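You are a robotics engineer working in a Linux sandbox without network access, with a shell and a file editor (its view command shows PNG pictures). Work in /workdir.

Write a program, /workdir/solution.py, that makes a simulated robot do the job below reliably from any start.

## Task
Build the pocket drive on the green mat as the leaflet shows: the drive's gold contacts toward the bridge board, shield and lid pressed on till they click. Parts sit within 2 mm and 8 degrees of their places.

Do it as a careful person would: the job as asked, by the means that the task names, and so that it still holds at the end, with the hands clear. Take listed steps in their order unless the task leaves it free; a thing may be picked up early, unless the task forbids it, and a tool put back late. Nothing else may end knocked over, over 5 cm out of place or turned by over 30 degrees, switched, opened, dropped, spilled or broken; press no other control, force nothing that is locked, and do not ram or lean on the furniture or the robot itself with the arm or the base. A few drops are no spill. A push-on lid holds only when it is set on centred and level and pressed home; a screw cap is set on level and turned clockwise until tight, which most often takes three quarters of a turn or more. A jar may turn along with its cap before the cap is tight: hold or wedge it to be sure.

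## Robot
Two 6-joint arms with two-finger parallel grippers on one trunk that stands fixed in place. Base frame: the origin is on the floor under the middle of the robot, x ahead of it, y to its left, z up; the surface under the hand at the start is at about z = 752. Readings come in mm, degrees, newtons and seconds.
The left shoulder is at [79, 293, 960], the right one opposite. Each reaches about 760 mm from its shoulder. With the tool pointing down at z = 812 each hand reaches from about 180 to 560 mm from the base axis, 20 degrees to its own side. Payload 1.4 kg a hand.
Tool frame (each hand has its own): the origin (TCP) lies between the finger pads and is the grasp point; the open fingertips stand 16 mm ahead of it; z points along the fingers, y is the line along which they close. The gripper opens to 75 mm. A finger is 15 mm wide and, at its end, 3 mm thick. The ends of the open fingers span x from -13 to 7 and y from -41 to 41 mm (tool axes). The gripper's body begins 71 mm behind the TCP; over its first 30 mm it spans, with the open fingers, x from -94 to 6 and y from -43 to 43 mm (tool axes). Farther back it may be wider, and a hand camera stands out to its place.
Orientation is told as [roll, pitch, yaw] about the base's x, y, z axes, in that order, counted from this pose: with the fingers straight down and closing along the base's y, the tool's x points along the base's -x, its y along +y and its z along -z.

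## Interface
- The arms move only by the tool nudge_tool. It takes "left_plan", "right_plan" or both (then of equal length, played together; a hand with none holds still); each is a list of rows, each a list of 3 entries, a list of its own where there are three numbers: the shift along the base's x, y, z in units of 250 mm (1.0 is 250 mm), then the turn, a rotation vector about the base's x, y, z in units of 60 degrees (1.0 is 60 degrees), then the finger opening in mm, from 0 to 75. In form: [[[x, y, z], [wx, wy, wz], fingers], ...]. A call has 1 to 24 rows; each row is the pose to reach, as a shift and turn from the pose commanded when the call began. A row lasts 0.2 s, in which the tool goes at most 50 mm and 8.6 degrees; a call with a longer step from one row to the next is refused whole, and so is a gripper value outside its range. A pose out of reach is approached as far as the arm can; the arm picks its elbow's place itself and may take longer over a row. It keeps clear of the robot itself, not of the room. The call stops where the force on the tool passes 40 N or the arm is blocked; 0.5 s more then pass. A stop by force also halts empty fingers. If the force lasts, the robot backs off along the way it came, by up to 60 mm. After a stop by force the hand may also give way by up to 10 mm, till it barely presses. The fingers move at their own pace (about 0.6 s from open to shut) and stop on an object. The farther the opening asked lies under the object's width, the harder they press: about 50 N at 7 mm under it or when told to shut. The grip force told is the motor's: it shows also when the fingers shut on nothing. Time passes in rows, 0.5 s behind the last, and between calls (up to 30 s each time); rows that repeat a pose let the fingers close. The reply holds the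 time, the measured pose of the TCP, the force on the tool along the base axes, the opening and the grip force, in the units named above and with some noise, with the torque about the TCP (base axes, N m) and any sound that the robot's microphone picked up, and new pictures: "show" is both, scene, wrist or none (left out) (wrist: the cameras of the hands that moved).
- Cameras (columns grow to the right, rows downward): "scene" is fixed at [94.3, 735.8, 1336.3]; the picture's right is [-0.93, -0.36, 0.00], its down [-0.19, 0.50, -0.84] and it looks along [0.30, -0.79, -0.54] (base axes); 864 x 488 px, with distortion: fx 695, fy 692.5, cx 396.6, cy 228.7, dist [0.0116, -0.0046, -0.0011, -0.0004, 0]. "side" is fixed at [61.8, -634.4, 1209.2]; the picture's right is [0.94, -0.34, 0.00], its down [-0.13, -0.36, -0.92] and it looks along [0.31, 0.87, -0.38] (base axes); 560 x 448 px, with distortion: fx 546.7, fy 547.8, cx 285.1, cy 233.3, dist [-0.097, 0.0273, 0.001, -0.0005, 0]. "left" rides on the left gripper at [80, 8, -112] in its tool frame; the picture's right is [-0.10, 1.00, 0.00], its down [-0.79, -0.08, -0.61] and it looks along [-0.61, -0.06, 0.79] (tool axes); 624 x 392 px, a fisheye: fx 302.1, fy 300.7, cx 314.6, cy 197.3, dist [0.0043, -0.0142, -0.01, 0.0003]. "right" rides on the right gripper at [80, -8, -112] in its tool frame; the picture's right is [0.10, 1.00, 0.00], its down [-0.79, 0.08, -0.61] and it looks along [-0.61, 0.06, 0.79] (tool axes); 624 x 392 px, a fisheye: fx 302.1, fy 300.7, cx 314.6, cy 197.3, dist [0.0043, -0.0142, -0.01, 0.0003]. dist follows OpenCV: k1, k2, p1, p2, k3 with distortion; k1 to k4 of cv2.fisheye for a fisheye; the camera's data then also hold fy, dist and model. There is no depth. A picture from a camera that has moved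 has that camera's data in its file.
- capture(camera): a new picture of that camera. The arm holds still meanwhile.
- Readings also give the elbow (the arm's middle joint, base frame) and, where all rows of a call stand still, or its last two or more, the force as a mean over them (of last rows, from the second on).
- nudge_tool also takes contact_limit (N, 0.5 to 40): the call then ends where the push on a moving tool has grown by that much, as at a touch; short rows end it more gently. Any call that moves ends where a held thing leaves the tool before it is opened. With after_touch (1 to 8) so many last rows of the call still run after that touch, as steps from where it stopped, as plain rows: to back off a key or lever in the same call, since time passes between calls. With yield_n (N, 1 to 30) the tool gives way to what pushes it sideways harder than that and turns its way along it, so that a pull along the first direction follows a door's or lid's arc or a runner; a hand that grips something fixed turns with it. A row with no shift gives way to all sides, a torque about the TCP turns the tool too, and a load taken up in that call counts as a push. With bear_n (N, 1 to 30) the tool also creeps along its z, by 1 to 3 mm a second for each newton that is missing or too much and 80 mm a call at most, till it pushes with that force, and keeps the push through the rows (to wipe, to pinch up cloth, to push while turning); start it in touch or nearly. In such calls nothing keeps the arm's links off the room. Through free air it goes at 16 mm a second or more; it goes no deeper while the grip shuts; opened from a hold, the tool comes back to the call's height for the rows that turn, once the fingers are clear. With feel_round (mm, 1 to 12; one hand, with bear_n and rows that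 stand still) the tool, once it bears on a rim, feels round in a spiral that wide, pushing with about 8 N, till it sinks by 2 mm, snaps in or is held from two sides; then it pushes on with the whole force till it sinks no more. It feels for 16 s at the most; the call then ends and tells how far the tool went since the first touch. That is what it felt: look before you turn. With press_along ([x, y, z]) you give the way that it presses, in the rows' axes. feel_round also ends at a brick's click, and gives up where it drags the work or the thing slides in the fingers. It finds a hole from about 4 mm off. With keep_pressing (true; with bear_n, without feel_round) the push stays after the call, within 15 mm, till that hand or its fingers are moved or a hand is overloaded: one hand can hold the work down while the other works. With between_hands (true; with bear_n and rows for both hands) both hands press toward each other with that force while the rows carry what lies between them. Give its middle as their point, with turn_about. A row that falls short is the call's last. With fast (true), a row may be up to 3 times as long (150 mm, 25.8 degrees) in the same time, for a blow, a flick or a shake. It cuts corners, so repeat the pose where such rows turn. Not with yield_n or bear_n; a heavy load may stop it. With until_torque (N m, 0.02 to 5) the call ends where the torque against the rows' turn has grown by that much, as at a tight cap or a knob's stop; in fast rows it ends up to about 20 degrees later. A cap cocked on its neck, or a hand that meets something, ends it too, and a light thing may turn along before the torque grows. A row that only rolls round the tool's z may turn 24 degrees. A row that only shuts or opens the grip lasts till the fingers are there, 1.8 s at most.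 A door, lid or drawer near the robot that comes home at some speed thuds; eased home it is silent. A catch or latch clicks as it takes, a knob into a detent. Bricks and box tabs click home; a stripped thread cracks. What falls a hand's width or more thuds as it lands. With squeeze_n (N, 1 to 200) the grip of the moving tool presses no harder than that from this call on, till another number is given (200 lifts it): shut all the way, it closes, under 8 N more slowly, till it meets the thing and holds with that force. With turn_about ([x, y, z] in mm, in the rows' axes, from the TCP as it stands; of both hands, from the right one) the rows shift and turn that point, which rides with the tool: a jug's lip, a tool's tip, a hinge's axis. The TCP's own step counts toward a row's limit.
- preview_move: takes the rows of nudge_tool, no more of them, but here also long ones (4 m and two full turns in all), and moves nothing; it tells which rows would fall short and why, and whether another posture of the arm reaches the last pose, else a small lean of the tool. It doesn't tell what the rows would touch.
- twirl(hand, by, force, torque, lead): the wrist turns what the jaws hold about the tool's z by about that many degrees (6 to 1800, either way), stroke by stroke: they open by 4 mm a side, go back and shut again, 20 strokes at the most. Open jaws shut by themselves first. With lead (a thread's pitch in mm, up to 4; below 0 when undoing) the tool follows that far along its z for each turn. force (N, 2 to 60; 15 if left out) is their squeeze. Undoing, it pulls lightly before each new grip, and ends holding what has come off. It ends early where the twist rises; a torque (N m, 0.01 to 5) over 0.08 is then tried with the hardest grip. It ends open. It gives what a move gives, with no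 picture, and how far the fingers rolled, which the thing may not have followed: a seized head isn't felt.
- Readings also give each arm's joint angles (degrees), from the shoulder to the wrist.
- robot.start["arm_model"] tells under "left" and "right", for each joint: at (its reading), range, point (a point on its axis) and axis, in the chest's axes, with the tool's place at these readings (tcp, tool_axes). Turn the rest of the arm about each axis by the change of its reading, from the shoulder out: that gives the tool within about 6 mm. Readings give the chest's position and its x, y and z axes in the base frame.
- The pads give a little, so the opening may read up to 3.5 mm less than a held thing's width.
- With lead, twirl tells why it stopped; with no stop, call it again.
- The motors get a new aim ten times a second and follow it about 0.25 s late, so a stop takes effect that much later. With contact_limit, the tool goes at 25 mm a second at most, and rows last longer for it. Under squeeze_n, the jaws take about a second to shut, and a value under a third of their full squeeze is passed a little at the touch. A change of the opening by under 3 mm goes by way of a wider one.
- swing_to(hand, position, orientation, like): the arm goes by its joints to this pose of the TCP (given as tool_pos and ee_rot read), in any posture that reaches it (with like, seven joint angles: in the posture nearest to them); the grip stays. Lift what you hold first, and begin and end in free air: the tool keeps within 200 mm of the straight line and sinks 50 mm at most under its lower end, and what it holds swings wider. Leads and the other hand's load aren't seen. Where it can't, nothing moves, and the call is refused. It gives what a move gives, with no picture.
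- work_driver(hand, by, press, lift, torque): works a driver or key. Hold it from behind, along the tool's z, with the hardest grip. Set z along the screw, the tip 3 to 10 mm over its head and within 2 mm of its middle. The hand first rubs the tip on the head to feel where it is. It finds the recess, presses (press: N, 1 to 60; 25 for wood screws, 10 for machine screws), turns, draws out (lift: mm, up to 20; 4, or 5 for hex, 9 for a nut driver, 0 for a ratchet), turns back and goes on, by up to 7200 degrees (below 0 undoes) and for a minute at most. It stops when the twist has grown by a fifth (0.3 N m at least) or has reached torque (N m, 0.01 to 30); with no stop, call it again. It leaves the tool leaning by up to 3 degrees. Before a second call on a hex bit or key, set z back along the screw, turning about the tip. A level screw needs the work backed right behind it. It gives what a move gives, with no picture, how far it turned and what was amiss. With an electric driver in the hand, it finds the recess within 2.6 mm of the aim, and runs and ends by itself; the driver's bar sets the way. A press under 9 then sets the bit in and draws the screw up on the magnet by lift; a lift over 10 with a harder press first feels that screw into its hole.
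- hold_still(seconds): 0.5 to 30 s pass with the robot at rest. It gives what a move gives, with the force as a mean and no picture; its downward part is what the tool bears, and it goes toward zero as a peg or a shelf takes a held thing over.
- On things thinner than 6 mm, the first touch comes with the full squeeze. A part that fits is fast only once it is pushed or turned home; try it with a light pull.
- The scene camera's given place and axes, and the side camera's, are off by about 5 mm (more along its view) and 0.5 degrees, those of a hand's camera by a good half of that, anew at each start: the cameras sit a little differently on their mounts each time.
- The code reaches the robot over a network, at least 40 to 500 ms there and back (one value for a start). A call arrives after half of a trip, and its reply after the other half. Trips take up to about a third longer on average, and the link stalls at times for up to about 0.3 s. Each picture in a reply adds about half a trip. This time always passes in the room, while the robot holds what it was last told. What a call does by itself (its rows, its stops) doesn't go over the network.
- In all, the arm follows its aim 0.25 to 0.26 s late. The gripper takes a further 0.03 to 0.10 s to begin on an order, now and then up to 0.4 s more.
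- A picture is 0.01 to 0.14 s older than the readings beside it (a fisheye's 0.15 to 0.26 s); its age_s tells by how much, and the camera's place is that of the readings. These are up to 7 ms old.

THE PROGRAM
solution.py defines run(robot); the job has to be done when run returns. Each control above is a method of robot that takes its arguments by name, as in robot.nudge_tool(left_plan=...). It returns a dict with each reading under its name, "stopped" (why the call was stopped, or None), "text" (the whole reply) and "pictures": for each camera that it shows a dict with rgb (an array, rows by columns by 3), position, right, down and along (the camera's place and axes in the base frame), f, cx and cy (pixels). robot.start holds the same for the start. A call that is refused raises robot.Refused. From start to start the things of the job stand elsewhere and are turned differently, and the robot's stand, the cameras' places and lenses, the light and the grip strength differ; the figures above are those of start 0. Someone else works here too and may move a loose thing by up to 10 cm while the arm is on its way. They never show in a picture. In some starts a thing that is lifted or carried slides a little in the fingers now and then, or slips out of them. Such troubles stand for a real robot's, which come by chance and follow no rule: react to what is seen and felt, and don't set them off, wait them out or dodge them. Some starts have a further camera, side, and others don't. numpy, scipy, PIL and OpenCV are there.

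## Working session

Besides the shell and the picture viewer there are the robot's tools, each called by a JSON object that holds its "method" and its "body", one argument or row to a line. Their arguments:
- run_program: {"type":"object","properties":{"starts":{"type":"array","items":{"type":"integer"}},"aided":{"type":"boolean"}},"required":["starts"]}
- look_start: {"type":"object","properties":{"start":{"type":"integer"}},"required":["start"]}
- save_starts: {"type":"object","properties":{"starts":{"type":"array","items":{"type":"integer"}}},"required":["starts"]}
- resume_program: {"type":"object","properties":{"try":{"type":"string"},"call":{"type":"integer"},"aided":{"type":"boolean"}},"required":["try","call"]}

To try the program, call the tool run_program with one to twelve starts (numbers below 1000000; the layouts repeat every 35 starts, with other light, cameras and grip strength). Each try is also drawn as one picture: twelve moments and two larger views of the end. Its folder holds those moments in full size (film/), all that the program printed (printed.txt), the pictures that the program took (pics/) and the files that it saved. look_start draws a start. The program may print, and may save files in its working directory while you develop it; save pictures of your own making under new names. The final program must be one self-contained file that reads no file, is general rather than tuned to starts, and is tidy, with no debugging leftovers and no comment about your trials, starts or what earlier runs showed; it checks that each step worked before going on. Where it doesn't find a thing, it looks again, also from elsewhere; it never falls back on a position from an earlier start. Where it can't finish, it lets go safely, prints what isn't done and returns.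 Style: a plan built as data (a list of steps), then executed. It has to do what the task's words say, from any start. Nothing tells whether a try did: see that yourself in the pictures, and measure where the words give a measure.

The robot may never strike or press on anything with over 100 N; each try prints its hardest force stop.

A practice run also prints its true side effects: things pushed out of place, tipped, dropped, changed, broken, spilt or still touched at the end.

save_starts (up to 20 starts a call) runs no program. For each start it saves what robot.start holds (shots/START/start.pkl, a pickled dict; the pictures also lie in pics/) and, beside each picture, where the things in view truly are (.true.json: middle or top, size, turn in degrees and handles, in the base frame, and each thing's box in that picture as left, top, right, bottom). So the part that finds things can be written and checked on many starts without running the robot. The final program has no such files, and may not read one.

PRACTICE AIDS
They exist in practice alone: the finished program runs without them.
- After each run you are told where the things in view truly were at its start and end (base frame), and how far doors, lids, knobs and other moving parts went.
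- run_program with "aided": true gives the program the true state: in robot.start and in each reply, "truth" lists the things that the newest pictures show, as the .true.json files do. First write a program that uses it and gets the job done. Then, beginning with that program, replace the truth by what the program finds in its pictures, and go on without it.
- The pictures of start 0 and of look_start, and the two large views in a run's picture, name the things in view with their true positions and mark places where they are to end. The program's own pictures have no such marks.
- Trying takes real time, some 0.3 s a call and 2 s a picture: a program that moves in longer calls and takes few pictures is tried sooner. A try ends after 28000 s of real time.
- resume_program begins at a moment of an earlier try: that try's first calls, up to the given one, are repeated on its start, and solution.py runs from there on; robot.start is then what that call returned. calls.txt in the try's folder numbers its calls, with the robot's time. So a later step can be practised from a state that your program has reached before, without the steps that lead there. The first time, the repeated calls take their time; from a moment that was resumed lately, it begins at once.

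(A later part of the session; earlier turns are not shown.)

{"method": "run_program", "body": {
  "starts": [78,82,97,71,73,74,75,77,83,85,88,90],
  "aided": true
}}

```text
start 78: the program ran to its end; ended at 821 s after 283 calls; force stops 0; side effects: none; picture: runs/028_start78/film.png
truly, at the start (base frame, mm): lower case half middle [381.0, 95.0, 758.0], turned -93.0 degrees; blue corner bumper middle [517.0, -119.0, 758.0], turned -127.0 degrees; blue corner bumper middle [485.0, -42.0, 758.0], turned -162.0 degrees; blue corner bumper middle [503.0, -194.0, 758.0], turned 21.0 degrees; blue corner bumper middle [384.0, -29.0, 758.0], turned -141.0 degrees; green bridge board middle [519.0, 70.0, 770.0], turned -101.0 degrees; small bare drive middle [587.0, 57.0, 770.0], turned -101.0 degrees; brass chip shield middle [470.0, 81.0, 769.0], turned -101.0 degrees; ribbed case lid middle [601.0, -88.0, 758.0], turned -70.0 degrees; brass thumb screw middle [390.0, -530.0, 773.0], turned -90.0 degrees; donor board middle [415.0, -385.0, 770.0], turned -90.0 degrees; screw rest middle [390.0, -530.0, 759.0], turned -90.0 degrees; board rest middle [415.0, -385.0, 759.0], turned -90.0 degrees; head stack middle [425.0, 273.0, 773.0], turned -90.0 degrees; parts board middle [425.0, 320.0, 764.0], turned -90.0 degrees; parts board middle [538.0, 67.0, 761.0], turned -101.0 degrees
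truly, at the end (base frame, mm): lower case half middle [379.0, 99.0, 758.0], turned -94.0 degrees; blue corner bumper middle [359.0, 147.0, 761.0], turned 86.0 degrees; blue corner bumper middle [405.0, 143.0, 761.0], turned -4.0 degrees; blue corner bumper middle [354.0, 77.0, 761.0], turned 176.0 degrees; blue corner bumper middle [400.0, 74.0, 761.0], turned -94.0 degrees; green bridge board middle [375.0, 56.0, 761.0], turned -94.0 degrees; small bare drive middle [379.0, 110.0, 762.0], turned -95.0 degrees; brass chip shield middle [383.0, 56.0, 761.0], turned -4.0 degrees; ribbed case lid middle [379.0, 99.0, 764.0], turned -94.0 degrees; donor board middle [415.0, -385.0, 770.0], turned -90.0 degrees; silver magnet yoke middle [425.0, 378.0, 771.0], turned -90.0 degrees; blue magnet yoke middle [425.0, 336.0, 769.0], turned -90.0 degrees; board rest middle [415.0, -385.0, 759.0], turned -90.0 degrees; parts board middle [425.0, 320.0, 764.0], turned -90.0 degrees; head stack middle [425.0, 273.0, 773.0], turned -90.0 degrees; brass thumb screw middle [390.0, -530.0, 773.0], turned -90.0 degrees
drive between the bumpers, contacts toward the board: the left arm stopped: stopped in row 14 (left hand): the held thin
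drive between the bumpers, contacts toward the board: the left arm stopped: stopped in row 8 (left hand): the held thing
The pocket drive is built.

start 82: the program ran to its end; ended at 541 s after 183 calls; force stops 0; side effects: none; picture: runs/028_start82/film.png
truly, at the start (base frame, mm): lower case half middle [423.0, -45.0, 758.0], turned -150.0 degrees; blue corner bumper middle [341.0, 287.0, 758.0], turned 69.0 degrees; blue corner bumper middle [391.0, 313.0, 758.0], turned 164.0 degrees; blue corner bumper middle [342.0, 171.0, 758.0], turned -42.0 degrees; blue corner bumper middle [626.0, 46.0, 758.0], turned -4.0 degrees; green bridge board middle [468.0, 198.0, 770.0], turned -79.0 degrees; small bare drive middle [537.0, 212.0, 770.0], turned -79.0 degrees; brass chip shield middle [419.0, 190.0, 769.0], turned -79.0 degrees; ribbed case lid middle [625.0, -63.0, 758.0], turned -129.0 degrees; donor board middle [415.0, -235.0, 770.0], turned -90.0 degrees; board rest middle [415.0, -235.0, 759.0], turned -90.0 degrees; parts board middle [487.0, 203.0, 761.0], turned -79.0 degrees; brass thumb screw middle [390.0, -380.0, 773.0], turned -90.0 degrees; screw rest middle [390.0, -380.0, 759.0], turned -90.0 degrees; head stack middle [425.0, 423.0, 773.0], turned -90.0 degrees; burnt board middle [600.0, -230.0, 756.0], turned -90.0 degrees
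truly, at the end (base frame, mm): lower case half middle [409.0, 50.0, 758.0], turned -121.0 degrees; blue corner bumper middle [417.0, 17.0, 761.0], turned -120.0 degrees; blue corner bumper middle [377.0, 41.0, 761.0], turned 150.0 degrees; blue corner bumper middle [452.0, 79.0, 761.0], turned -31.0 degrees; blue corner bumper middle [412.0, 102.0, 761.0], turned 60.0 degrees; green bridge board middle [387.0, 13.0, 761.0], turned -121.0 degrees; small bare drive middle [414.0, 60.0, 762.0], turned -120.0 degrees; brass chip shield middle [394.0, 10.0, 761.0], turned -121.0 degrees; ribbed case lid middle [409.0, 50.0, 764.0], turned -121.0 degrees; brass thumb screw middle [390.0, -380.0, 773.0], turned -90.0 degrees; screw rest middle [390.0, -380.0, 759.0], turned -90.0 degrees; head stack middle [425.0, 423.0, 773.0], turned -90.0 degrees; blue magnet yoke middle [425.0, 486.0, 769.0], turned -90.0 degrees; parts board middle [425.0, 470.0, 764.0], turned -90.0 degrees; donor board middle [415.0, -235.0, 770.0], turned -90.0 degrees; silver magnet yoke middle [425.0, 528.0, 771.0], turned -90.0 degrees
bring the case within reach: the left arm stopped: stopped in row 9 (left hand): the held thing left the tool; the comma
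The pocket drive is built.

start 97: the program ran to its end; ended at 561 s after 198 calls; force stops 0; side effects: none; picture: runs/028_start97/film.png
truly, at the start (base frame, mm): lower case half middle [396.0, 23.0, 758.0], turned 78.0 degrees; blue corner bumper middle [540.0, -246.0, 758.0], turned 148.0 degrees; blue corner bumper middle [557.0, -207.0, 758.0], turned -124.0 degrees; blue corner bumper middle [513.0, -118.0, 758.0], turned 117.0 degrees; blue corner bumper middle [457.0, -146.0, 758.0], turned -115.0 degrees; green bridge board middle [558.0, -2.0, 770.0], turned -61.0 degrees; small bare drive middle [619.0, 33.0, 770.0], turned -61.0 degrees; brass chip shield middle [514.0, -25.0, 769.0], turned -61.0 degrees; ribbed case lid middle [466.0, -245.0, 758.0], turned 105.0 degrees; donor board middle [415.0, -435.0, 770.0], turned -90.0 degrees; board rest middle [415.0, -435.0, 759.0], turned -90.0 degrees; head stack middle [425.0, 223.0, 773.0], turned -90.0 degrees; parts board middle [425.0, 270.0, 764.0], turned -90.0 degrees; blue magnet yoke middle [425.0, 286.0, 769.0], turned -90.0 degrees; silver magnet yoke middle [425.0, 328.0, 771.0], turned -90.0 degrees; parts board middle [575.0, 9.0, 761.0], turned -61.0 degrees
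truly, at the end (base frame, mm): lower case half middle [391.0, 17.0, 758.0], turned 79.0 degrees; blue corner bumper middle [360.0, -24.0, 761.0], turned 169.0 degrees; blue corner bumper middle [418.0, 36.0, 761.0], turned -11.0 degrees; blue corner bumper middle [373.0, 45.0, 761.0], turned 79.0 degrees; blue corner bumper middle [405.0, -33.0, 761.0], turned -101.0 degrees; green bridge board middle [399.0, 59.0, 761.0], turned 79.0 degrees; small bare drive middle [389.0, 6.0, 762.0], turned 79.0 degrees; brass chip shield middle [391.0, 60.0, 761.0], turned 169.0 degrees; ribbed case lid middle [391.0, 17.0, 764.0], turned 79.0 degrees; donor board middle [415.0, -435.0, 770.0], turned -90.0 degrees; white air filter middle [400.0, 450.0, 760.0], turned -100.0 degrees; silver magnet yoke middle [425.0, 328.0, 771.0], turned -90.0 degrees; board rest middle [415.0, -435.0, 759.0], turned -90.0 degrees; blue magnet yoke middle [425.0, 286.0, 769.0], turned -90.0 degrees; parts board middle [425.0, 270.0, 764.0], turned -90.0 degrees; head stack middle [425.0, 223.0, 773.0], turned -90.0 degrees
The pocket drive is built.

start 71: the program ran to its end; ended at 558 s after 178 calls; force stops 0; side effects: none; picture: runs/028_start71/film.png
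truly, at the start (base frame, mm): lower case half middle [321.0, -98.0, 758.0], turned 82.0 degrees; blue corner bumper middle [430.0, -101.0, 758.0], turned -117.0 degrees; blue corner bumper middle [422.0, -173.0, 758.0], turned 75.0 degrees; blue corner bumper middle [440.0, -259.0, 758.0], turned -41.0 degrees; blue corner bumper middle [506.0, -8.0, 758.0], turned -105.0 degrees; green bridge board middle [444.0, 97.0, 770.0], turned -93.0 degrees; small bare drive middle [514.0, 93.0, 770.0], turned -93.0 degrees; brass chip shield middle [394.0, 100.0, 769.0], turned -93.0 degrees; ribbed case lid middle [533.0, -113.0, 758.0], turned -129.0 degrees; parts board middle [464.0, 96.0, 761.0], turned -93.0 degrees; head stack middle [375.0, 273.0, 773.0], turned -90.0 degrees; parts board middle [375.0, 320.0, 764.0], turned -90.0 degrees; blue magnet yoke middle [375.0, 336.0, 769.0], turned -90.0 degrees; silver magnet yoke middle [375.0, 378.0, 771.0], turned -90.0 degrees; donor board middle [365.0, -385.0, 770.0], turned -90.0 degrees; board rest middle [365.0, -385.0, 759.0], turned -90.0 degrees
truly, at the end (base frame, mm): lower case half middle [320.0, -100.0, 758.0], turned 82.0 degrees; blue corner bumper middle [346.0, -79.0, 761.0], turned -7.0 degrees; blue corner bumper middle [300.0, -73.0, 761.0], turned 82.0 degrees; blue corner bumper middle [337.0, -149.0, 761.0], turned -98.0 degrees; blue corner bumper middle [291.0, -143.0, 761.0], turned 172.0 degrees; green bridge board middle [326.0, -57.0, 761.0], turned 82.0 degrees; small bare drive middle [318.0, -111.0, 762.0], turned 82.0 degrees; brass chip shield middle [318.0, -57.0, 761.0], turned -8.0 degrees; ribbed case lid middle [320.0, -100.0, 764.0], turned 82.0 degrees; donor board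 middle [365.0, -385.0, 770.0], turned -90.0 degrees; silver magnet yoke middle [375.0, 378.0, 771.0], turned -90.0 degrees; blue magnet yoke middle [375.0, 336.0, 769.0], turned -90.0 degrees; board rest middle [365.0, -385.0, 759.0], turned -90.0 degrees; parts board middle [375.0, 320.0, 764.0], turned -90.0 degrees; head stack middle [375.0, 273.0, 773.0], turned -90.0 degrees; brass thumb screw middle [340.0, -530.0, 773.0], turned -90.0 degrees
check the drive: the case is not where it was
The pocket drive is built.

start 73: the program ran to its end; ended at 624 s after 214 calls; force stops 0; side effects: none; picture: runs/028_start73/film.png
truly, at the start (base frame, mm): lower case half middle [520.0, 32.0, 758.0], turned -24.0 degrees; blue corner bumper middle [468.0, -73.0, 758.0], turned -55.0 degrees; blue corner bumper middle [249.0, 120.0, 758.0], turned 42.0 degrees; blue corner bumper middle [287.0, 8.0, 758.0], turned -145.0 degrees; blue corner bumper middle [402.0, 21.0, 758.0], turned 122.0 degrees; green bridge board middle [380.0, 174.0, 770.0], turned -77.0 degrees; small bare drive middle [448.0, 190.0, 770.0], turned -77.0 degrees; brass chip shield middle [331.0, 164.0, 769.0], turned -77.0 degrees; ribbed case lid middle [304.0, -128.0, 758.0], turned 39.0 degrees; parts board middle [399.0, 179.0, 761.0], turned -77.0 degrees; donor board middle [315.0, -285.0, 770.0], turned -90.0 degrees; head stack middle [325.0, 373.0, 773.0], turned -90.0 degrees; board rest middle [315.0, -285.0, 759.0], turned -90.0 degrees; parts board middle [325.0, 420.0, 764.0], turned -90.0 degrees; blue magnet yoke middle [325.0, 436.0, 769.0], turned -90.0 degrees; burnt board middle [500.0, -280.0, 756.0], turned -90.0 degrees
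truly, at the end (base frame, mm): lower case half middle [455.0, 46.0, 758.0], turned -89.0 degrees; blue corner bumper middle [478.0, 22.0, 761.0], turned -90.0 degrees; blue corner bumper middle [477.0, 92.0, 761.0], turned 1.0 degrees; blue corner bumper middle [432.0, 21.0, 761.0], turned -180.0 degrees; blue corner bumper middle [431.0, 92.0, 761.0], turned 90.0 degrees; green bridge board middle [455.0, 3.0, 761.0], turned -90.0 degrees; small bare drive middle [454.0, 57.0, 762.0], turned -90.0 degrees; brass chip shield middle [463.0, 3.0, 761.0], turned -89.0 degrees; ribbed case lid middle [455.0, 46.0, 764.0], turned -90.0 degrees; head stack middle [325.0, 373.0, 773.0], turned -90.0 degrees; brass thumb screw middle [290.0, -430.0, 773.0], turned -90.0 degrees; blue magnet yoke middle [325.0, 436.0, 769.0], turned -90.0 degrees; parts board middle [325.0, 420.0, 764.0], turned -90.0 degrees; screw rest middle [290.0, -430.0, 759.0], turned -90.0 degrees; donor board middle [315.0, -285.0, 770.0], turned -90.0 degrees; silver magnet yoke middle [325.0, 478.0, 771.0], turned -90.0 degrees
bring the case within reach: the left arm stopped: stopped in row 12 (left hand): the held thing left the tool; the comm
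The pocket drive is built.

start 74: the program ran to its end; ended at 565 s after 159 calls; force stops 0; side effects: none; picture: runs/028_start74/film.png
truly, at the start (base frame, mm): lower case half middle [600.0, -28.0, 758.0], turned 123.0 degrees; blue corner bumper middle [365.0, -60.0, 758.0], turned -146.0 degrees; blue corner bumper middle [468.0, -142.0, 758.0], turned 84.0 degrees; blue corner bumper middle [467.0, -99.0, 758.0], turned -122.0 degrees; blue corner bumper middle [377.0, -131.0, 758.0], turned -159.0 degrees; green bridge board middle [464.0, 171.0, 770.0], turned -90.0 degrees; small bare drive middle [534.0, 172.0, 770.0], turned -90.0 degrees; brass chip shield middle [414.0, 171.0, 769.0], turned -90.0 degrees; ribbed case lid middle [541.0, -176.0, 758.0], turned -102.0 degrees; parts board middle [484.0, 172.0, 761.0], turned -90.0 degrees; head stack middle [425.0, 323.0, 773.0], turned -90.0 degrees; donor board middle [415.0, -335.0, 770.0], turned -90.0 degrees; board rest middle [415.0, -335.0, 759.0], turned -90.0 degrees; parts board middle [425.0, 370.0, 764.0], turned -90.0 degrees; blue magnet yoke middle [425.0, 386.0, 769.0], turned -90.0 degrees; silver magnet yoke middle [425.0, 428.0, 771.0], turned -90.0 degrees
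truly, at the end (base frame, mm): lower case half middle [418.0, 29.0, 758.0], turned 149.0 degrees; blue corner bumper middle [469.0, 25.0, 761.0], turned -31.0 degrees; blue corner bumper middle [408.0, 61.0, 761.0], turned 59.0 degrees; blue corner bumper middle [385.0, 22.0, 761.0], turned 149.0 degrees; blue corner bumper middle [446.0, -14.0, 761.0], turned -121.0 degrees; green bridge board middle [381.0, 51.0, 761.0], turned 149.0 degrees; small bare drive middle [427.0, 24.0, 762.0], turned 149.0 degrees; brass chip shield middle [377.0, 44.0, 761.0], turned 148.0 degrees; ribbed case lid middle [418.0, 29.0, 764.0], turned 149.0 degrees; donor board middle [415.0, -335.0, 770.0], turned -90.0 degrees; brass thumb screw middle [390.0, -480.0, 773.0], turned -90.0 degrees; blue magnet yoke middle [425.0, 386.0, 769.0], turned -90.0 degrees; head stack middle [425.0, 323.0, 773.0], turned -90.0 degrees; silver magnet yoke middle [425.0, 428.0, 771.0], turned -90.0 degrees; board rest middle [415.0, -335.0, 759.0], turned -90.0 degrees; parts board middle [425.0, 370.0, 764.0], turned -90.0 degrees
The pocket drive is built.

start 75: the program ran to its end; ended at 489 s after 162 calls; force stops 0; side effects: none; picture: runs/028_start75/film.png
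truly, at the start (base frame, mm): lower case half middle [537.0, -4.0, 758.0], turned 147.0 degrees; blue corner bumper middle [357.0, 44.0, 758.0], turned 73.0 degrees; blue corner bumper middle [529.0, 249.0, 758.0], turned -59.0 degrees; blue corner bumper middle [556.0, -95.0, 758.0], turned -84.0 degrees; blue corner bumper middle [419.0, 30.0, 758.0], turned -22.0 degrees; green bridge board middle [471.0, 142.0, 770.0], turned -89.0 degrees; small bare drive middle [541.0, 144.0, 770.0], turned -89.0 degrees; brass chip shield middle [421.0, 141.0, 769.0], turned -89.0 degrees; ribbed case lid middle [426.0, -162.0, 758.0], turned 109.0 degrees; brass thumb screw middle [340.0, -430.0, 773.0], turned -90.0 degrees; screw rest middle [340.0, -430.0, 759.0], turned -90.0 degrees; donor board middle [365.0, -285.0, 770.0], turned -90.0 degrees; head stack middle [375.0, 373.0, 773.0], turned -90.0 degrees; board rest middle [365.0, -285.0, 759.0], turned -90.0 degrees; parts board middle [491.0, 143.0, 761.0], turned -89.0 degrees; scrap tray middle [390.0, -627.0, 763.0], turned -90.0 degrees
truly, at the end (base frame, mm): lower case half middle [358.0, -57.0, 758.0], turned -150.0 degrees; blue corner bumper middle [409.0, -54.0, 761.0], turned -60.0 degrees; blue corner bumper middle [386.0, -14.0, 761.0], turned 30.0 degrees; blue corner bumper middle [325.0, -49.0, 761.0], turned 120.0 degrees; blue corner bumper middle [348.0, -89.0, 761.0], turned -150.0 degrees; green bridge board middle [320.0, -79.0, 761.0], turned -151.0 degrees; small bare drive middle [366.0, -52.0, 762.0], turned -150.0 degrees; brass chip shield middle [325.0, -85.0, 761.0], turned -151.0 degrees; ribbed case lid middle [358.0, -57.0, 764.0], turned -150.0 degrees; brass thumb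 screw middle [340.0, -430.0, 773.0], turned -90.0 degrees; head stack middle [375.0, 373.0, 773.0], turned -90.0 degrees; blue magnet yoke middle [375.0, 436.0, 769.0], turned -90.0 degrees; screw rest middle [340.0, -430.0, 759.0], turned -90.0 degrees; parts board middle [375.0, 420.0, 764.0], turned -90.0 degrees; donor board middle [365.0, -285.0, 770.0], turned -90.0 degrees; board rest middle [365.0, -285.0, 759.0], turned -90.0 degrees
The pocket drive is built.

start 77: the program ran to its end; ended at 421 s after 146 calls; force stops 0; side effects: none; picture: runs/028_start77/film.png
truly, at the start (base frame, mm): lower case half middle [472.0, -128.0, 758.0], turned 99.0 degrees; blue corner bumper middle [447.0, 24.0, 758.0], turned -99.0 degrees; blue corner bumper middle [209.0, 173.0, 758.0], turned 138.0 degrees; blue corner bumper middle [266.0, 104.0, 758.0], turned 68.0 degrees; blue corner bumper middle [404.0, 79.0, 758.0], turned 19.0 degrees; green bridge board middle [365.0, 184.0, 770.0], turned -89.0 degrees; small bare drive middle [435.0, 186.0, 770.0], turned -89.0 degrees; brass chip shield middle [315.0, 183.0, 769.0], turned -89.0 degrees; ribbed case lid middle [342.0, -86.0, 758.0], turned 47.0 degrees; parts board middle [385.0, 185.0, 761.0], turned -89.0 degrees; head stack middle [275.0, 373.0, 773.0], turned -90.0 degrees; donor board middle [265.0, -285.0, 770.0], turned -90.0 degrees; board rest middle [265.0, -285.0, 759.0], turned -90.0 degrees; parts board middle [275.0, 420.0, 764.0], turned -90.0 degrees; blue magnet yoke middle [275.0, 436.0, 769.0], turned -90.0 degrees; burnt board middle [450.0, -280.0, 756.0], turned -90.0 degrees
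truly, at the end (base frame, mm): lower case half middle [326.0, 36.0, 758.0], turned -150.0 degrees; blue corner bumper middle [377.0, 39.0, 761.0], turned -59.0 degrees; blue corner bumper middle [293.0, 43.0, 761.0], turned 120.0 degrees; blue corner bumper middle [354.0, 79.0, 761.0], turned 31.0 degrees; blue corner bumper middle [316.0, 3.0, 761.0], turned -150.0 degrees; green bridge board middle [288.0, 14.0, 761.0], turned -150.0 degrees; small bare drive middle [335.0, 41.0, 762.0], turned -149.0 degrees; brass chip shield middle [293.0, 7.0, 761.0], turned -150.0 degrees; ribbed case lid middle [326.0, 36.0, 764.0], turned -149.0 degrees; head stack middle [275.0, 373.0, 773.0], turned -90.0 degrees; brass thumb screw middle [240.0, -430.0, 773.0], turned -90.0 degrees; blue magnet yoke middle [275.0, 436.0, 769.0], turned -90.0 degrees; parts board middle [275.0, 420.0, 764.0], turned -90.0 degrees; donor board middle [265.0, -285.0, 770.0], turned -90.0 degrees; silver magnet yoke middle [275.0, 478.0, 771.0], turned -90.0 degrees; screw rest middle [240.0, -430.0, 759.0], turned -90.0 degrees
The pocket drive is built.

start 83: the program ran to its end; ended at 489 s after 169 calls; force stops 0; side effects: none; picture: runs/028_start83/film.png
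truly, at the start (base frame, mm): lower case half middle [587.0, 60.0, 758.0], turned -73.0 degrees; blue corner bumper middle [379.0, 264.0, 758.0], turned 150.0 degrees; blue corner bumper middle [383.0, -53.0, 758.0], turned -90.0 degrees; blue corner bumper middle [477.0, 86.0, 758.0], turned -71.0 degrees; blue corner bumper middle [318.0, 82.0, 758.0], turned 96.0 degrees; green bridge board middle [510.0, 193.0, 770.0], turned -91.0 degrees; small bare drive middle [580.0, 193.0, 770.0], turned -91.0 degrees; brass chip shield middle [460.0, 194.0, 769.0], turned -91.0 degrees; ribbed case lid middle [524.0, -97.0, 758.0], turned -42.0 degrees; head stack middle [375.0, 373.0, 773.0], turned -90.0 degrees; parts board middle [530.0, 193.0, 761.0], turned -91.0 degrees; parts board middle [375.0, 420.0, 764.0], turned -90.0 degrees; blue magnet yoke middle [375.0, 436.0, 769.0], turned -90.0 degrees; donor board middle [365.0, -285.0, 770.0], turned -90.0 degrees; board rest middle [365.0, -285.0, 759.0], turned -90.0 degrees; silver magnet yoke middle [375.0, 478.0, 771.0], turned -90.0 degrees
truly, at the end (base frame, mm): lower case half middle [397.0, 33.0, 758.0], turned -31.0 degrees; blue corner bumper middle [345.0, 36.0, 761.0], turned 149.0 degrees; blue corner bumper middle [406.0, 1.0, 761.0], turned -121.0 degrees; blue corner bumper middle [369.0, 76.0, 761.0], turned 59.0 degrees; blue corner bumper middle [429.0, 40.0, 761.0], turned -30.0 degrees; green bridge board middle [433.0, 11.0, 761.0], turned -31.0 degrees; small bare drive middle [387.0, 39.0, 762.0], turned -31.0 degrees; brass chip shield middle [437.0, 18.0, 761.0], turned -31.0 degrees; ribbed case lid middle [397.0, 33.0, 764.0], turned -30.0 degrees; brass thumb screw middle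 [340.0, -430.0, 773.0], turned -90.0 degrees; head stack middle [375.0, 373.0, 773.0], turned -90.0 degrees; screw rest middle [340.0, -430.0, 759.0], turned -90.0 degrees; blue magnet yoke middle [375.0, 436.0, 769.0], turned -90.0 degrees; parts board middle [375.0, 420.0, 764.0], turned -90.0 degrees; donor board middle [365.0, -285.0, 770.0], turned -90.0 degrees; silver magnet yoke middle [375.0, 478.0, 771.0], turned -90.0 degrees
The pocket drive is built.

start 85: the program ran to its end; ended at 1020 s after 268 calls; force stops 0; side effects: none; picture: runs/028_start85/film.png
truly, at the start (base frame, mm): lower case half middle [487.0, 14.0, 758.0], turned 104.0 degrees; blue corner bumper middle [270.0, 39.0, 758.0], turned -175.0 degrees; blue corner bumper middle [367.0, -133.0, 758.0], turned 95.0 degrees; blue corner bumper middle [307.0, 65.0, 758.0], turned -120.0 degrees; blue corner bumper middle [255.0, 84.0, 758.0], turned 145.0 degrees; green bridge board middle [415.0, 192.0, 770.0], turned -90.0 degrees; small bare drive middle [485.0, 193.0, 770.0], turned -90.0 degrees; brass chip shield middle [365.0, 193.0, 769.0], turned -90.0 degrees; ribbed case lid middle [310.0, -32.0, 758.0], turned -165.0 degrees; parts board middle [435.0, 193.0, 761.0], turned -90.0 degrees; donor board middle [315.0, -285.0, 770.0], turned -90.0 degrees; board rest middle [315.0, -285.0, 759.0], turned -90.0 degrees; head stack middle [325.0, 373.0, 773.0], turned -90.0 degrees; parts board middle [325.0, 420.0, 764.0], turned -90.0 degrees; blue magnet yoke middle [325.0, 436.0, 769.0], turned -90.0 degrees; burnt board middle [500.0, -280.0, 756.0], turned -90.0 degrees
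truly, at the end (base frame, mm): lower case half middle [418.0, 50.0, 758.0], turned -29.0 degrees; blue corner bumper middle [270.0, 39.0, 758.0], turned -175.0 degrees; blue corner bumper middle [367.0, -133.0, 758.0], turned 95.0 degrees; blue corner bumper middle [307.0, 65.0, 758.0], turned -120.0 degrees; blue corner bumper middle [255.0, 84.0, 758.0], turned 145.0 degrees; green bridge board middle [456.0, 29.0, 761.0], turned -29.0 degrees; small bare drive middle [485.0, 193.0, 770.0], turned -90.0 degrees; brass chip shield middle [378.0, 145.0, 761.0], turned -70.0 degrees; ribbed case lid middle [310.0, -32.0, 758.0], turned -165.0 degrees; brass thumb screw middle [290.0, -430.0, 773.0], turned -90.0 degrees; head stack middle [325.0, 373.0, 773.0], turned -90.0 degrees; blue magnet yoke middle [325.0, 436.0, 769.0], turned -90.0 degrees; screw rest middle [290.0, -430.0, 759.0], turned -90.0 degrees; parts board middle [325.0, 420.0, 764.0], turned -90.0 degrees; donor board middle [315.0, -285.0, 770.0], turned -90.0 degrees; silver magnet yoke middle [325.0, 478.0, 771.0], turned -90.0 degrees
shield over the chip: the left arm stopped: stopped in row 11 (left hand): the held thing left the tool; the commanded p
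shield over the chip: the fingers did not close on the chip shield as they should
shield over the chip: the fingers did not close on the chip shield as they should
shield over the chip: the fingers did not close on the chip shield as they should
shield over the chip: the fingers did not close on the chip shield as they should
shield over the chip: the fingers did not close on the chip shield as they should
shield over the chip: the fingers did not close on the chip shield as they should
shield over the chip: the fingers did not close on the chip shield as they should
shield over the chip: the fingers did not close on the chip shield as they should
shield over the chip: the fingers did not close on the chip shield as they should
shield over the chip: the fingers did not close on the chip shield as they should
shield over the chip: the fingers did not close on the chip shield as they should
shield over the chip: the fingers did not close on the chip shield as they should
shield over the chip: the fingers did not close on the chip shield as they should
shield over the chip: the fingers did not close on the chip shield as they should
shield over the chip: the fingers did not close on the chip shield as they should
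shield over the chip: the fingers did not close on the chip shield as they should
shield over the chip: the fingers did not close on the chip shield as they should
Not done: shield over the chip; press the shield till it clicks; bumper 1 into its pocket; bumper 2 into its pocket; bumper 3 into its pocket; bumper 4 into its pocket; check the bumpers; drive between the bumpers, contacts toward the board; check the drive; lid on; press the lid till it clicks

start 88: the program ran to its end; ended at 521 s after 186 calls; force stops 0; side effects: none; picture: runs/028_start88/film.png
truly, at the start (base frame, mm): lower case half middle [451.0, 34.0, 758.0], turned 170.0 degrees; blue corner bumper middle [613.0, 142.0, 758.0], turned -67.0 degrees; blue corner bumper middle [299.0, 144.0, 758.0], turned 4.0 degrees; blue corner bumper middle [583.0, -127.0, 758.0], turned -64.0 degrees; blue corner bumper middle [545.0, 29.0, 758.0], turned -65.0 degrees; green bridge board middle [465.0, 143.0, 770.0], turned -90.0 degrees; small bare drive middle [535.0, 143.0, 770.0], turned -90.0 degrees; brass chip shield middle [415.0, 143.0, 769.0], turned -90.0 degrees; ribbed case lid middle [418.0, -164.0, 758.0], turned 175.0 degrees; head stack middle [375.0, 323.0, 773.0], turned -90.0 degrees; parts board middle [485.0, 143.0, 761.0], turned -90.0 degrees; parts board middle [375.0, 370.0, 764.0], turned -90.0 degrees; blue magnet yoke middle [375.0, 386.0, 769.0], turned -90.0 degrees; donor board middle [365.0, -335.0, 770.0], turned -90.0 degrees; board rest middle [365.0, -335.0, 759.0], turned -90.0 degrees; silver magnet yoke middle [375.0, 428.0, 771.0], turned -90.0 degrees
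truly, at the end (base frame, mm): lower case half middle [368.0, 7.0, 758.0], turned -120.0 degrees; blue corner bumper middle [335.0, -3.0, 761.0], turned 150.0 degrees; blue corner bumper middle [376.0, -26.0, 761.0], turned -120.0 degrees; blue corner bumper middle [370.0, 59.0, 761.0], turned 59.0 degrees; blue corner bumper middle [411.0, 35.0, 761.0], turned -30.0 degrees; green bridge board middle [346.0, -30.0, 761.0], turned -120.0 degrees; small bare drive middle [373.0, 16.0, 762.0], turned -120.0 degrees; brass chip shield middle [353.0, -34.0, 761.0], turned -120.0 degrees; ribbed case lid middle [368.0, 7.0, 764.0], turned -120.0 degrees; donor board middle [365.0, -335.0, 770.0], turned -90.0 degrees; blue magnet yoke middle [375.0, 386.0, 769.0], turned -90.0 degrees; head stack middle [375.0, 323.0, 773.0], turned -90.0 degrees; brass thumb screw middle [340.0, -480.0, 773.0], turned -90.0 degrees; silver magnet yoke middle [375.0, 428.0, 771.0], turned -90.0 degrees; board rest middle [365.0, -335.0, 759.0], turned -90.0 degrees; parts board middle [375.0, 370.0, 764.0], turned -90.0 degrees
The pocket drive is built.

start 90: the program ran to its end; ended at 519 s after 184 calls; force stops 0; side effects: none; picture: runs/028_start90/film.png
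truly, at the start (base frame, mm): lower case half middle [240.0, -208.0, 758.0], turned -108.0 degrees; blue corner bumper middle [363.0, -152.0, 758.0], turned 4.0 degrees; blue corner bumper middle [483.0, -155.0, 758.0], turned 42.0 degrees; blue corner bumper middle [212.0, -92.0, 758.0], turned -107.0 degrees; blue corner bumper middle [404.0, -154.0, 758.0], turned 101.0 degrees; green bridge board middle [391.0, 18.0, 770.0], turned -79.0 degrees; small bare drive middle [459.0, 31.0, 770.0], turned -79.0 degrees; brass chip shield middle [342.0, 9.0, 769.0], turned -79.0 degrees; ribbed case lid middle [404.0, -249.0, 758.0], turned -83.0 degrees; parts board middle [410.0, 22.0, 761.0], turned -79.0 degrees; donor board middle [265.0, -435.0, 770.0], turned -90.0 degrees; board rest middle [265.0, -435.0, 759.0], turned -90.0 degrees; head stack middle [275.0, 223.0, 773.0], turned -90.0 degrees; burnt board middle [450.0, -430.0, 756.0], turned -90.0 degrees; parts board middle [275.0, 270.0, 764.0], turned -90.0 degrees; blue magnet yoke middle [275.0, 286.0, 769.0], turned -90.0 degrees
truly, at the end (base frame, mm): lower case half middle [292.0, -119.0, 758.0], turned -121.0 degrees; blue corner bumper middle [260.0, -128.0, 761.0], turned 149.0 degrees; blue corner bumper middle [296.0, -67.0, 761.0], turned 59.0 degrees; blue corner bumper middle [300.0, -152.0, 761.0], turned -121.0 degrees; blue corner bumper middle [336.0, -91.0, 761.0], turned -32.0 degrees; green bridge board middle [270.0, -156.0, 761.0], turned -121.0 degrees; small bare drive middle [297.0, -110.0, 762.0], turned -121.0 degrees; brass chip shield middle [277.0, -160.0, 761.0], turned -120.0 degrees; ribbed case lid middle [292.0, -119.0, 765.0], turned -121.0 degrees; silver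 magnet yoke middle [275.0, 328.0, 771.0], turned -90.0 degrees; donor board middle [265.0, -435.0, 770.0], turned -90.0 degrees; blue magnet yoke middle [275.0, 286.0, 769.0], turned -90.0 degrees; white air filter middle [250.0, 450.0, 760.0], turned -100.0 degrees; board rest middle [265.0, -435.0, 759.0], turned -90.0 degrees; parts board middle [275.0, 270.0, 764.0], turned -90.0 degrees; head stack middle [275.0, 223.0, 773.0], turned -90.0 degrees
The pocket drive is built.
```

```bash
cd /workdir && cat dev/tr.sh && grep -n "TROUBLE\|examined\|=====\|^.*move \|gripped" runs/028_start85/trace.txt | cut -c1-260 | head -70
```

```text
#!/bin/sh
# tr.sh RUN FROM TO : trace lines of these calls, shortened
awk -v a=${2:-0} -v b=${3:-9999} '$1>=a && $1<=b' /workdir/runs/$1/trace.txt | sed -E 's/ +/ /g; s/\[ /[/g; s/ \]/]/g; s/ q \[[^]]*\]//; s/(lower case half|blue corner |green bridge |brass chip |small bare |ribbed case )/ /' | grep -v -E "${V:-^$}" | cut -c1-${W:-170}
1:0 ===== find the parts
40:7 ===== stand up parts that fell or sit askew
41:7 ===== bring the case within reach
42:7 move right case [  0.    0.    1.5   0.    0.  180. ] [418.  48. 752.   0.   0. -30.] 12.88 False
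56:13 move right case [  0.    0.    1.5   0.    0.  180. ] [418.  48. 752.   0.   0. -30.] 12.71 False
67:19 gripped [ 0.08  0.65 -0.62  0.03  0.2  -0.13] 63.50 64.00
79:26 ===== bridge board onto its pins
80:26 move left bridge board [ 3.9 -7.8  4.8  0.   0.  90. ] [454.71  27.26 756.2    0.    -0.   -30.06] 1.43 True
92:32 gripped [-0.22  0.18  0.86 -0.03 -0.17  0.1 ] 11.40 12.70
114:40 ===== check the bridge board
124:42 ===== shield over the chip
125:42 move left chip shield [ 0.   0.   2.6  0.   0.  90. ] [459.63  35.14 758.22   0.     0.   -29.58] 1.76 True
133:46 gripped [-0.34  0.12  0.19 -0.04  0.18  0.29] 13.30 14.20
137:48 TROUBLE the left arm stopped: stopped in row 11 (left hand): the held thing left the tool; the commanded pose is now the measured one 
141:51 ===== find the parts
150:51 ===== stand up parts that fell or sit askew
171:55 examined chip shield 0 ((0 [0.31 0.42 0.23]) (0 [0.31 0.4  0.31]) (1 [0.26 0.69 0.56])) [378.44 144.12 758.36   0.75   1.13 109.65]
173:55 ===== bring the case within reach
174:55 ===== bridge board onto its pins
175:55 ===== check the bridge board
185:57 ===== shield over the chip
186:57 move left chip shield [  0.    0.    2.6  -0.   -0.  -90. ] [459.25  35.05 758.24   0.01   0.   151.08] 1.76 True
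195:61 gripped [-0.35  0.37  0.73  0.35 -0.03  0.21] 0.20 14.20
196:61 TROUBLE the fingers did not close on the chip shield as they should 
199:63 ===== find the parts
208:63 ===== stand up parts that fell or sit askew
230:67 examined chip shield 0 ((0 [0.3  0.29 0.27]) (0 [0.27 0.31 0.3 ]) (1 [0.31 0.54 0.49])) [379.93 144.49 757.92   0.6    0.23  20.28]
232:67 ===== bring the case within reach
233:67 ===== bridge board onto its pins
234:67 ===== check the bridge board
244:69 ===== shield over the chip
245:69 move left chip shield [0.  0.  2.6 0.  0.  0. ] [461.06  35.14 758.25   0.01   0.01  60.26] 1.76 True
254:73 gripped [-0.27  0.01 -0.74  0.13  0.29  0.02] 0.10 14.20
255:73 TROUBLE the fingers did not close on the chip shield as they should 
258:75 ===== find the parts
267:75 ===== stand up parts that fell or sit askew
289:79 examined chip shield 0 ((0 [0.3  0.3  0.27]) (0 [0.29 0.33 0.31]) (1 [0.31 0.56 0.57])) [381.1  144.69 757.94   0.55  -0.11  20.21]
291:79 ===== bring the case within reach
292:79 ===== bridge board onto its pins
293:79 ===== check the bridge board
303:81 ===== shield over the chip
304:81 move left chip shield [0.  0.  2.6 0.  0.  0. ] [461.93  35.22 758.28   0.01   0.01  60.35] 13.76 True
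313:85 gripped [ 0.1   0.7   0.55  0.01 -0.12  0.31] 0.00 14.20
314:85 TROUBLE the fingers did not close on the chip shield as they should 
317:87 ===== find the parts
326:87 ===== stand up parts that fell or sit askew
348:91 examined chip shield 0 ((0 [0.3  0.3  0.27]) (0 [0.28 0.35 0.3 ]) (1 [0.3  0.56 0.5 ])) [381.92 144.96 757.89   1.01  -0.09  20.02]
350:91 ===== bring the case within reach
351:91 ===== bridge board onto its pins
352:91 ===== check the bridge board
362:93 ===== shield over the chip
363:93 move left chip shield [  0.    0.    2.6  -0.   -0.  -90. ] [462.76  35.37 758.3    0.02   0.   150.26] 13.76 True
372:97 gripped [-0.41 -0.1  -0.56 -0.05 -0.02  0.15] 0.00 14.20
373:97 TROUBLE the fingers did not close on the chip shield as they should 
376:99 ===== find the parts
385:99 ===== stand up parts that fell or sit askew
406:103 examined chip shield 0 ((0 [0.32 0.42 0.22]) (0 [0.32 0.39 0.29]) (1 [0.38 0.69 0.62])) [381.82 144.05 757.56   0.1    0.75  19.47]
408:103 ===== bring the case within reach
409:103 ===== bridge board onto its pins
410:103 ===== check the bridge board
420:105 ===== shield over the chip
421:105 move right chip shield [  0.     0.     4.84  18.82 -18.82  88.56] [296. 138. 752.   0.   0.   0.] 15.84 False
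434:113 gripped [ 1.29 -0.24 -0.5  -0.04 -0.11  0.08] 0.00 14.20
435:113 TROUBLE the fingers did not close on the chip shield as they should 
438:115 ===== find the parts
447:115 ===== stand up parts that fell or sit askew
470:121 examined chip shield 0 ((0 [0.3  0.44 0.23]) (0 [0.32 0.42 0.3 ]) (1 [0.28 0.68 0.44])) [381.73 145.21 758.08  -0.38   0.67 -70.66]
472:121 ===== bring the case within reach
473:121 ===== bridge board onto its pins
474:121 ===== check the bridge board
```

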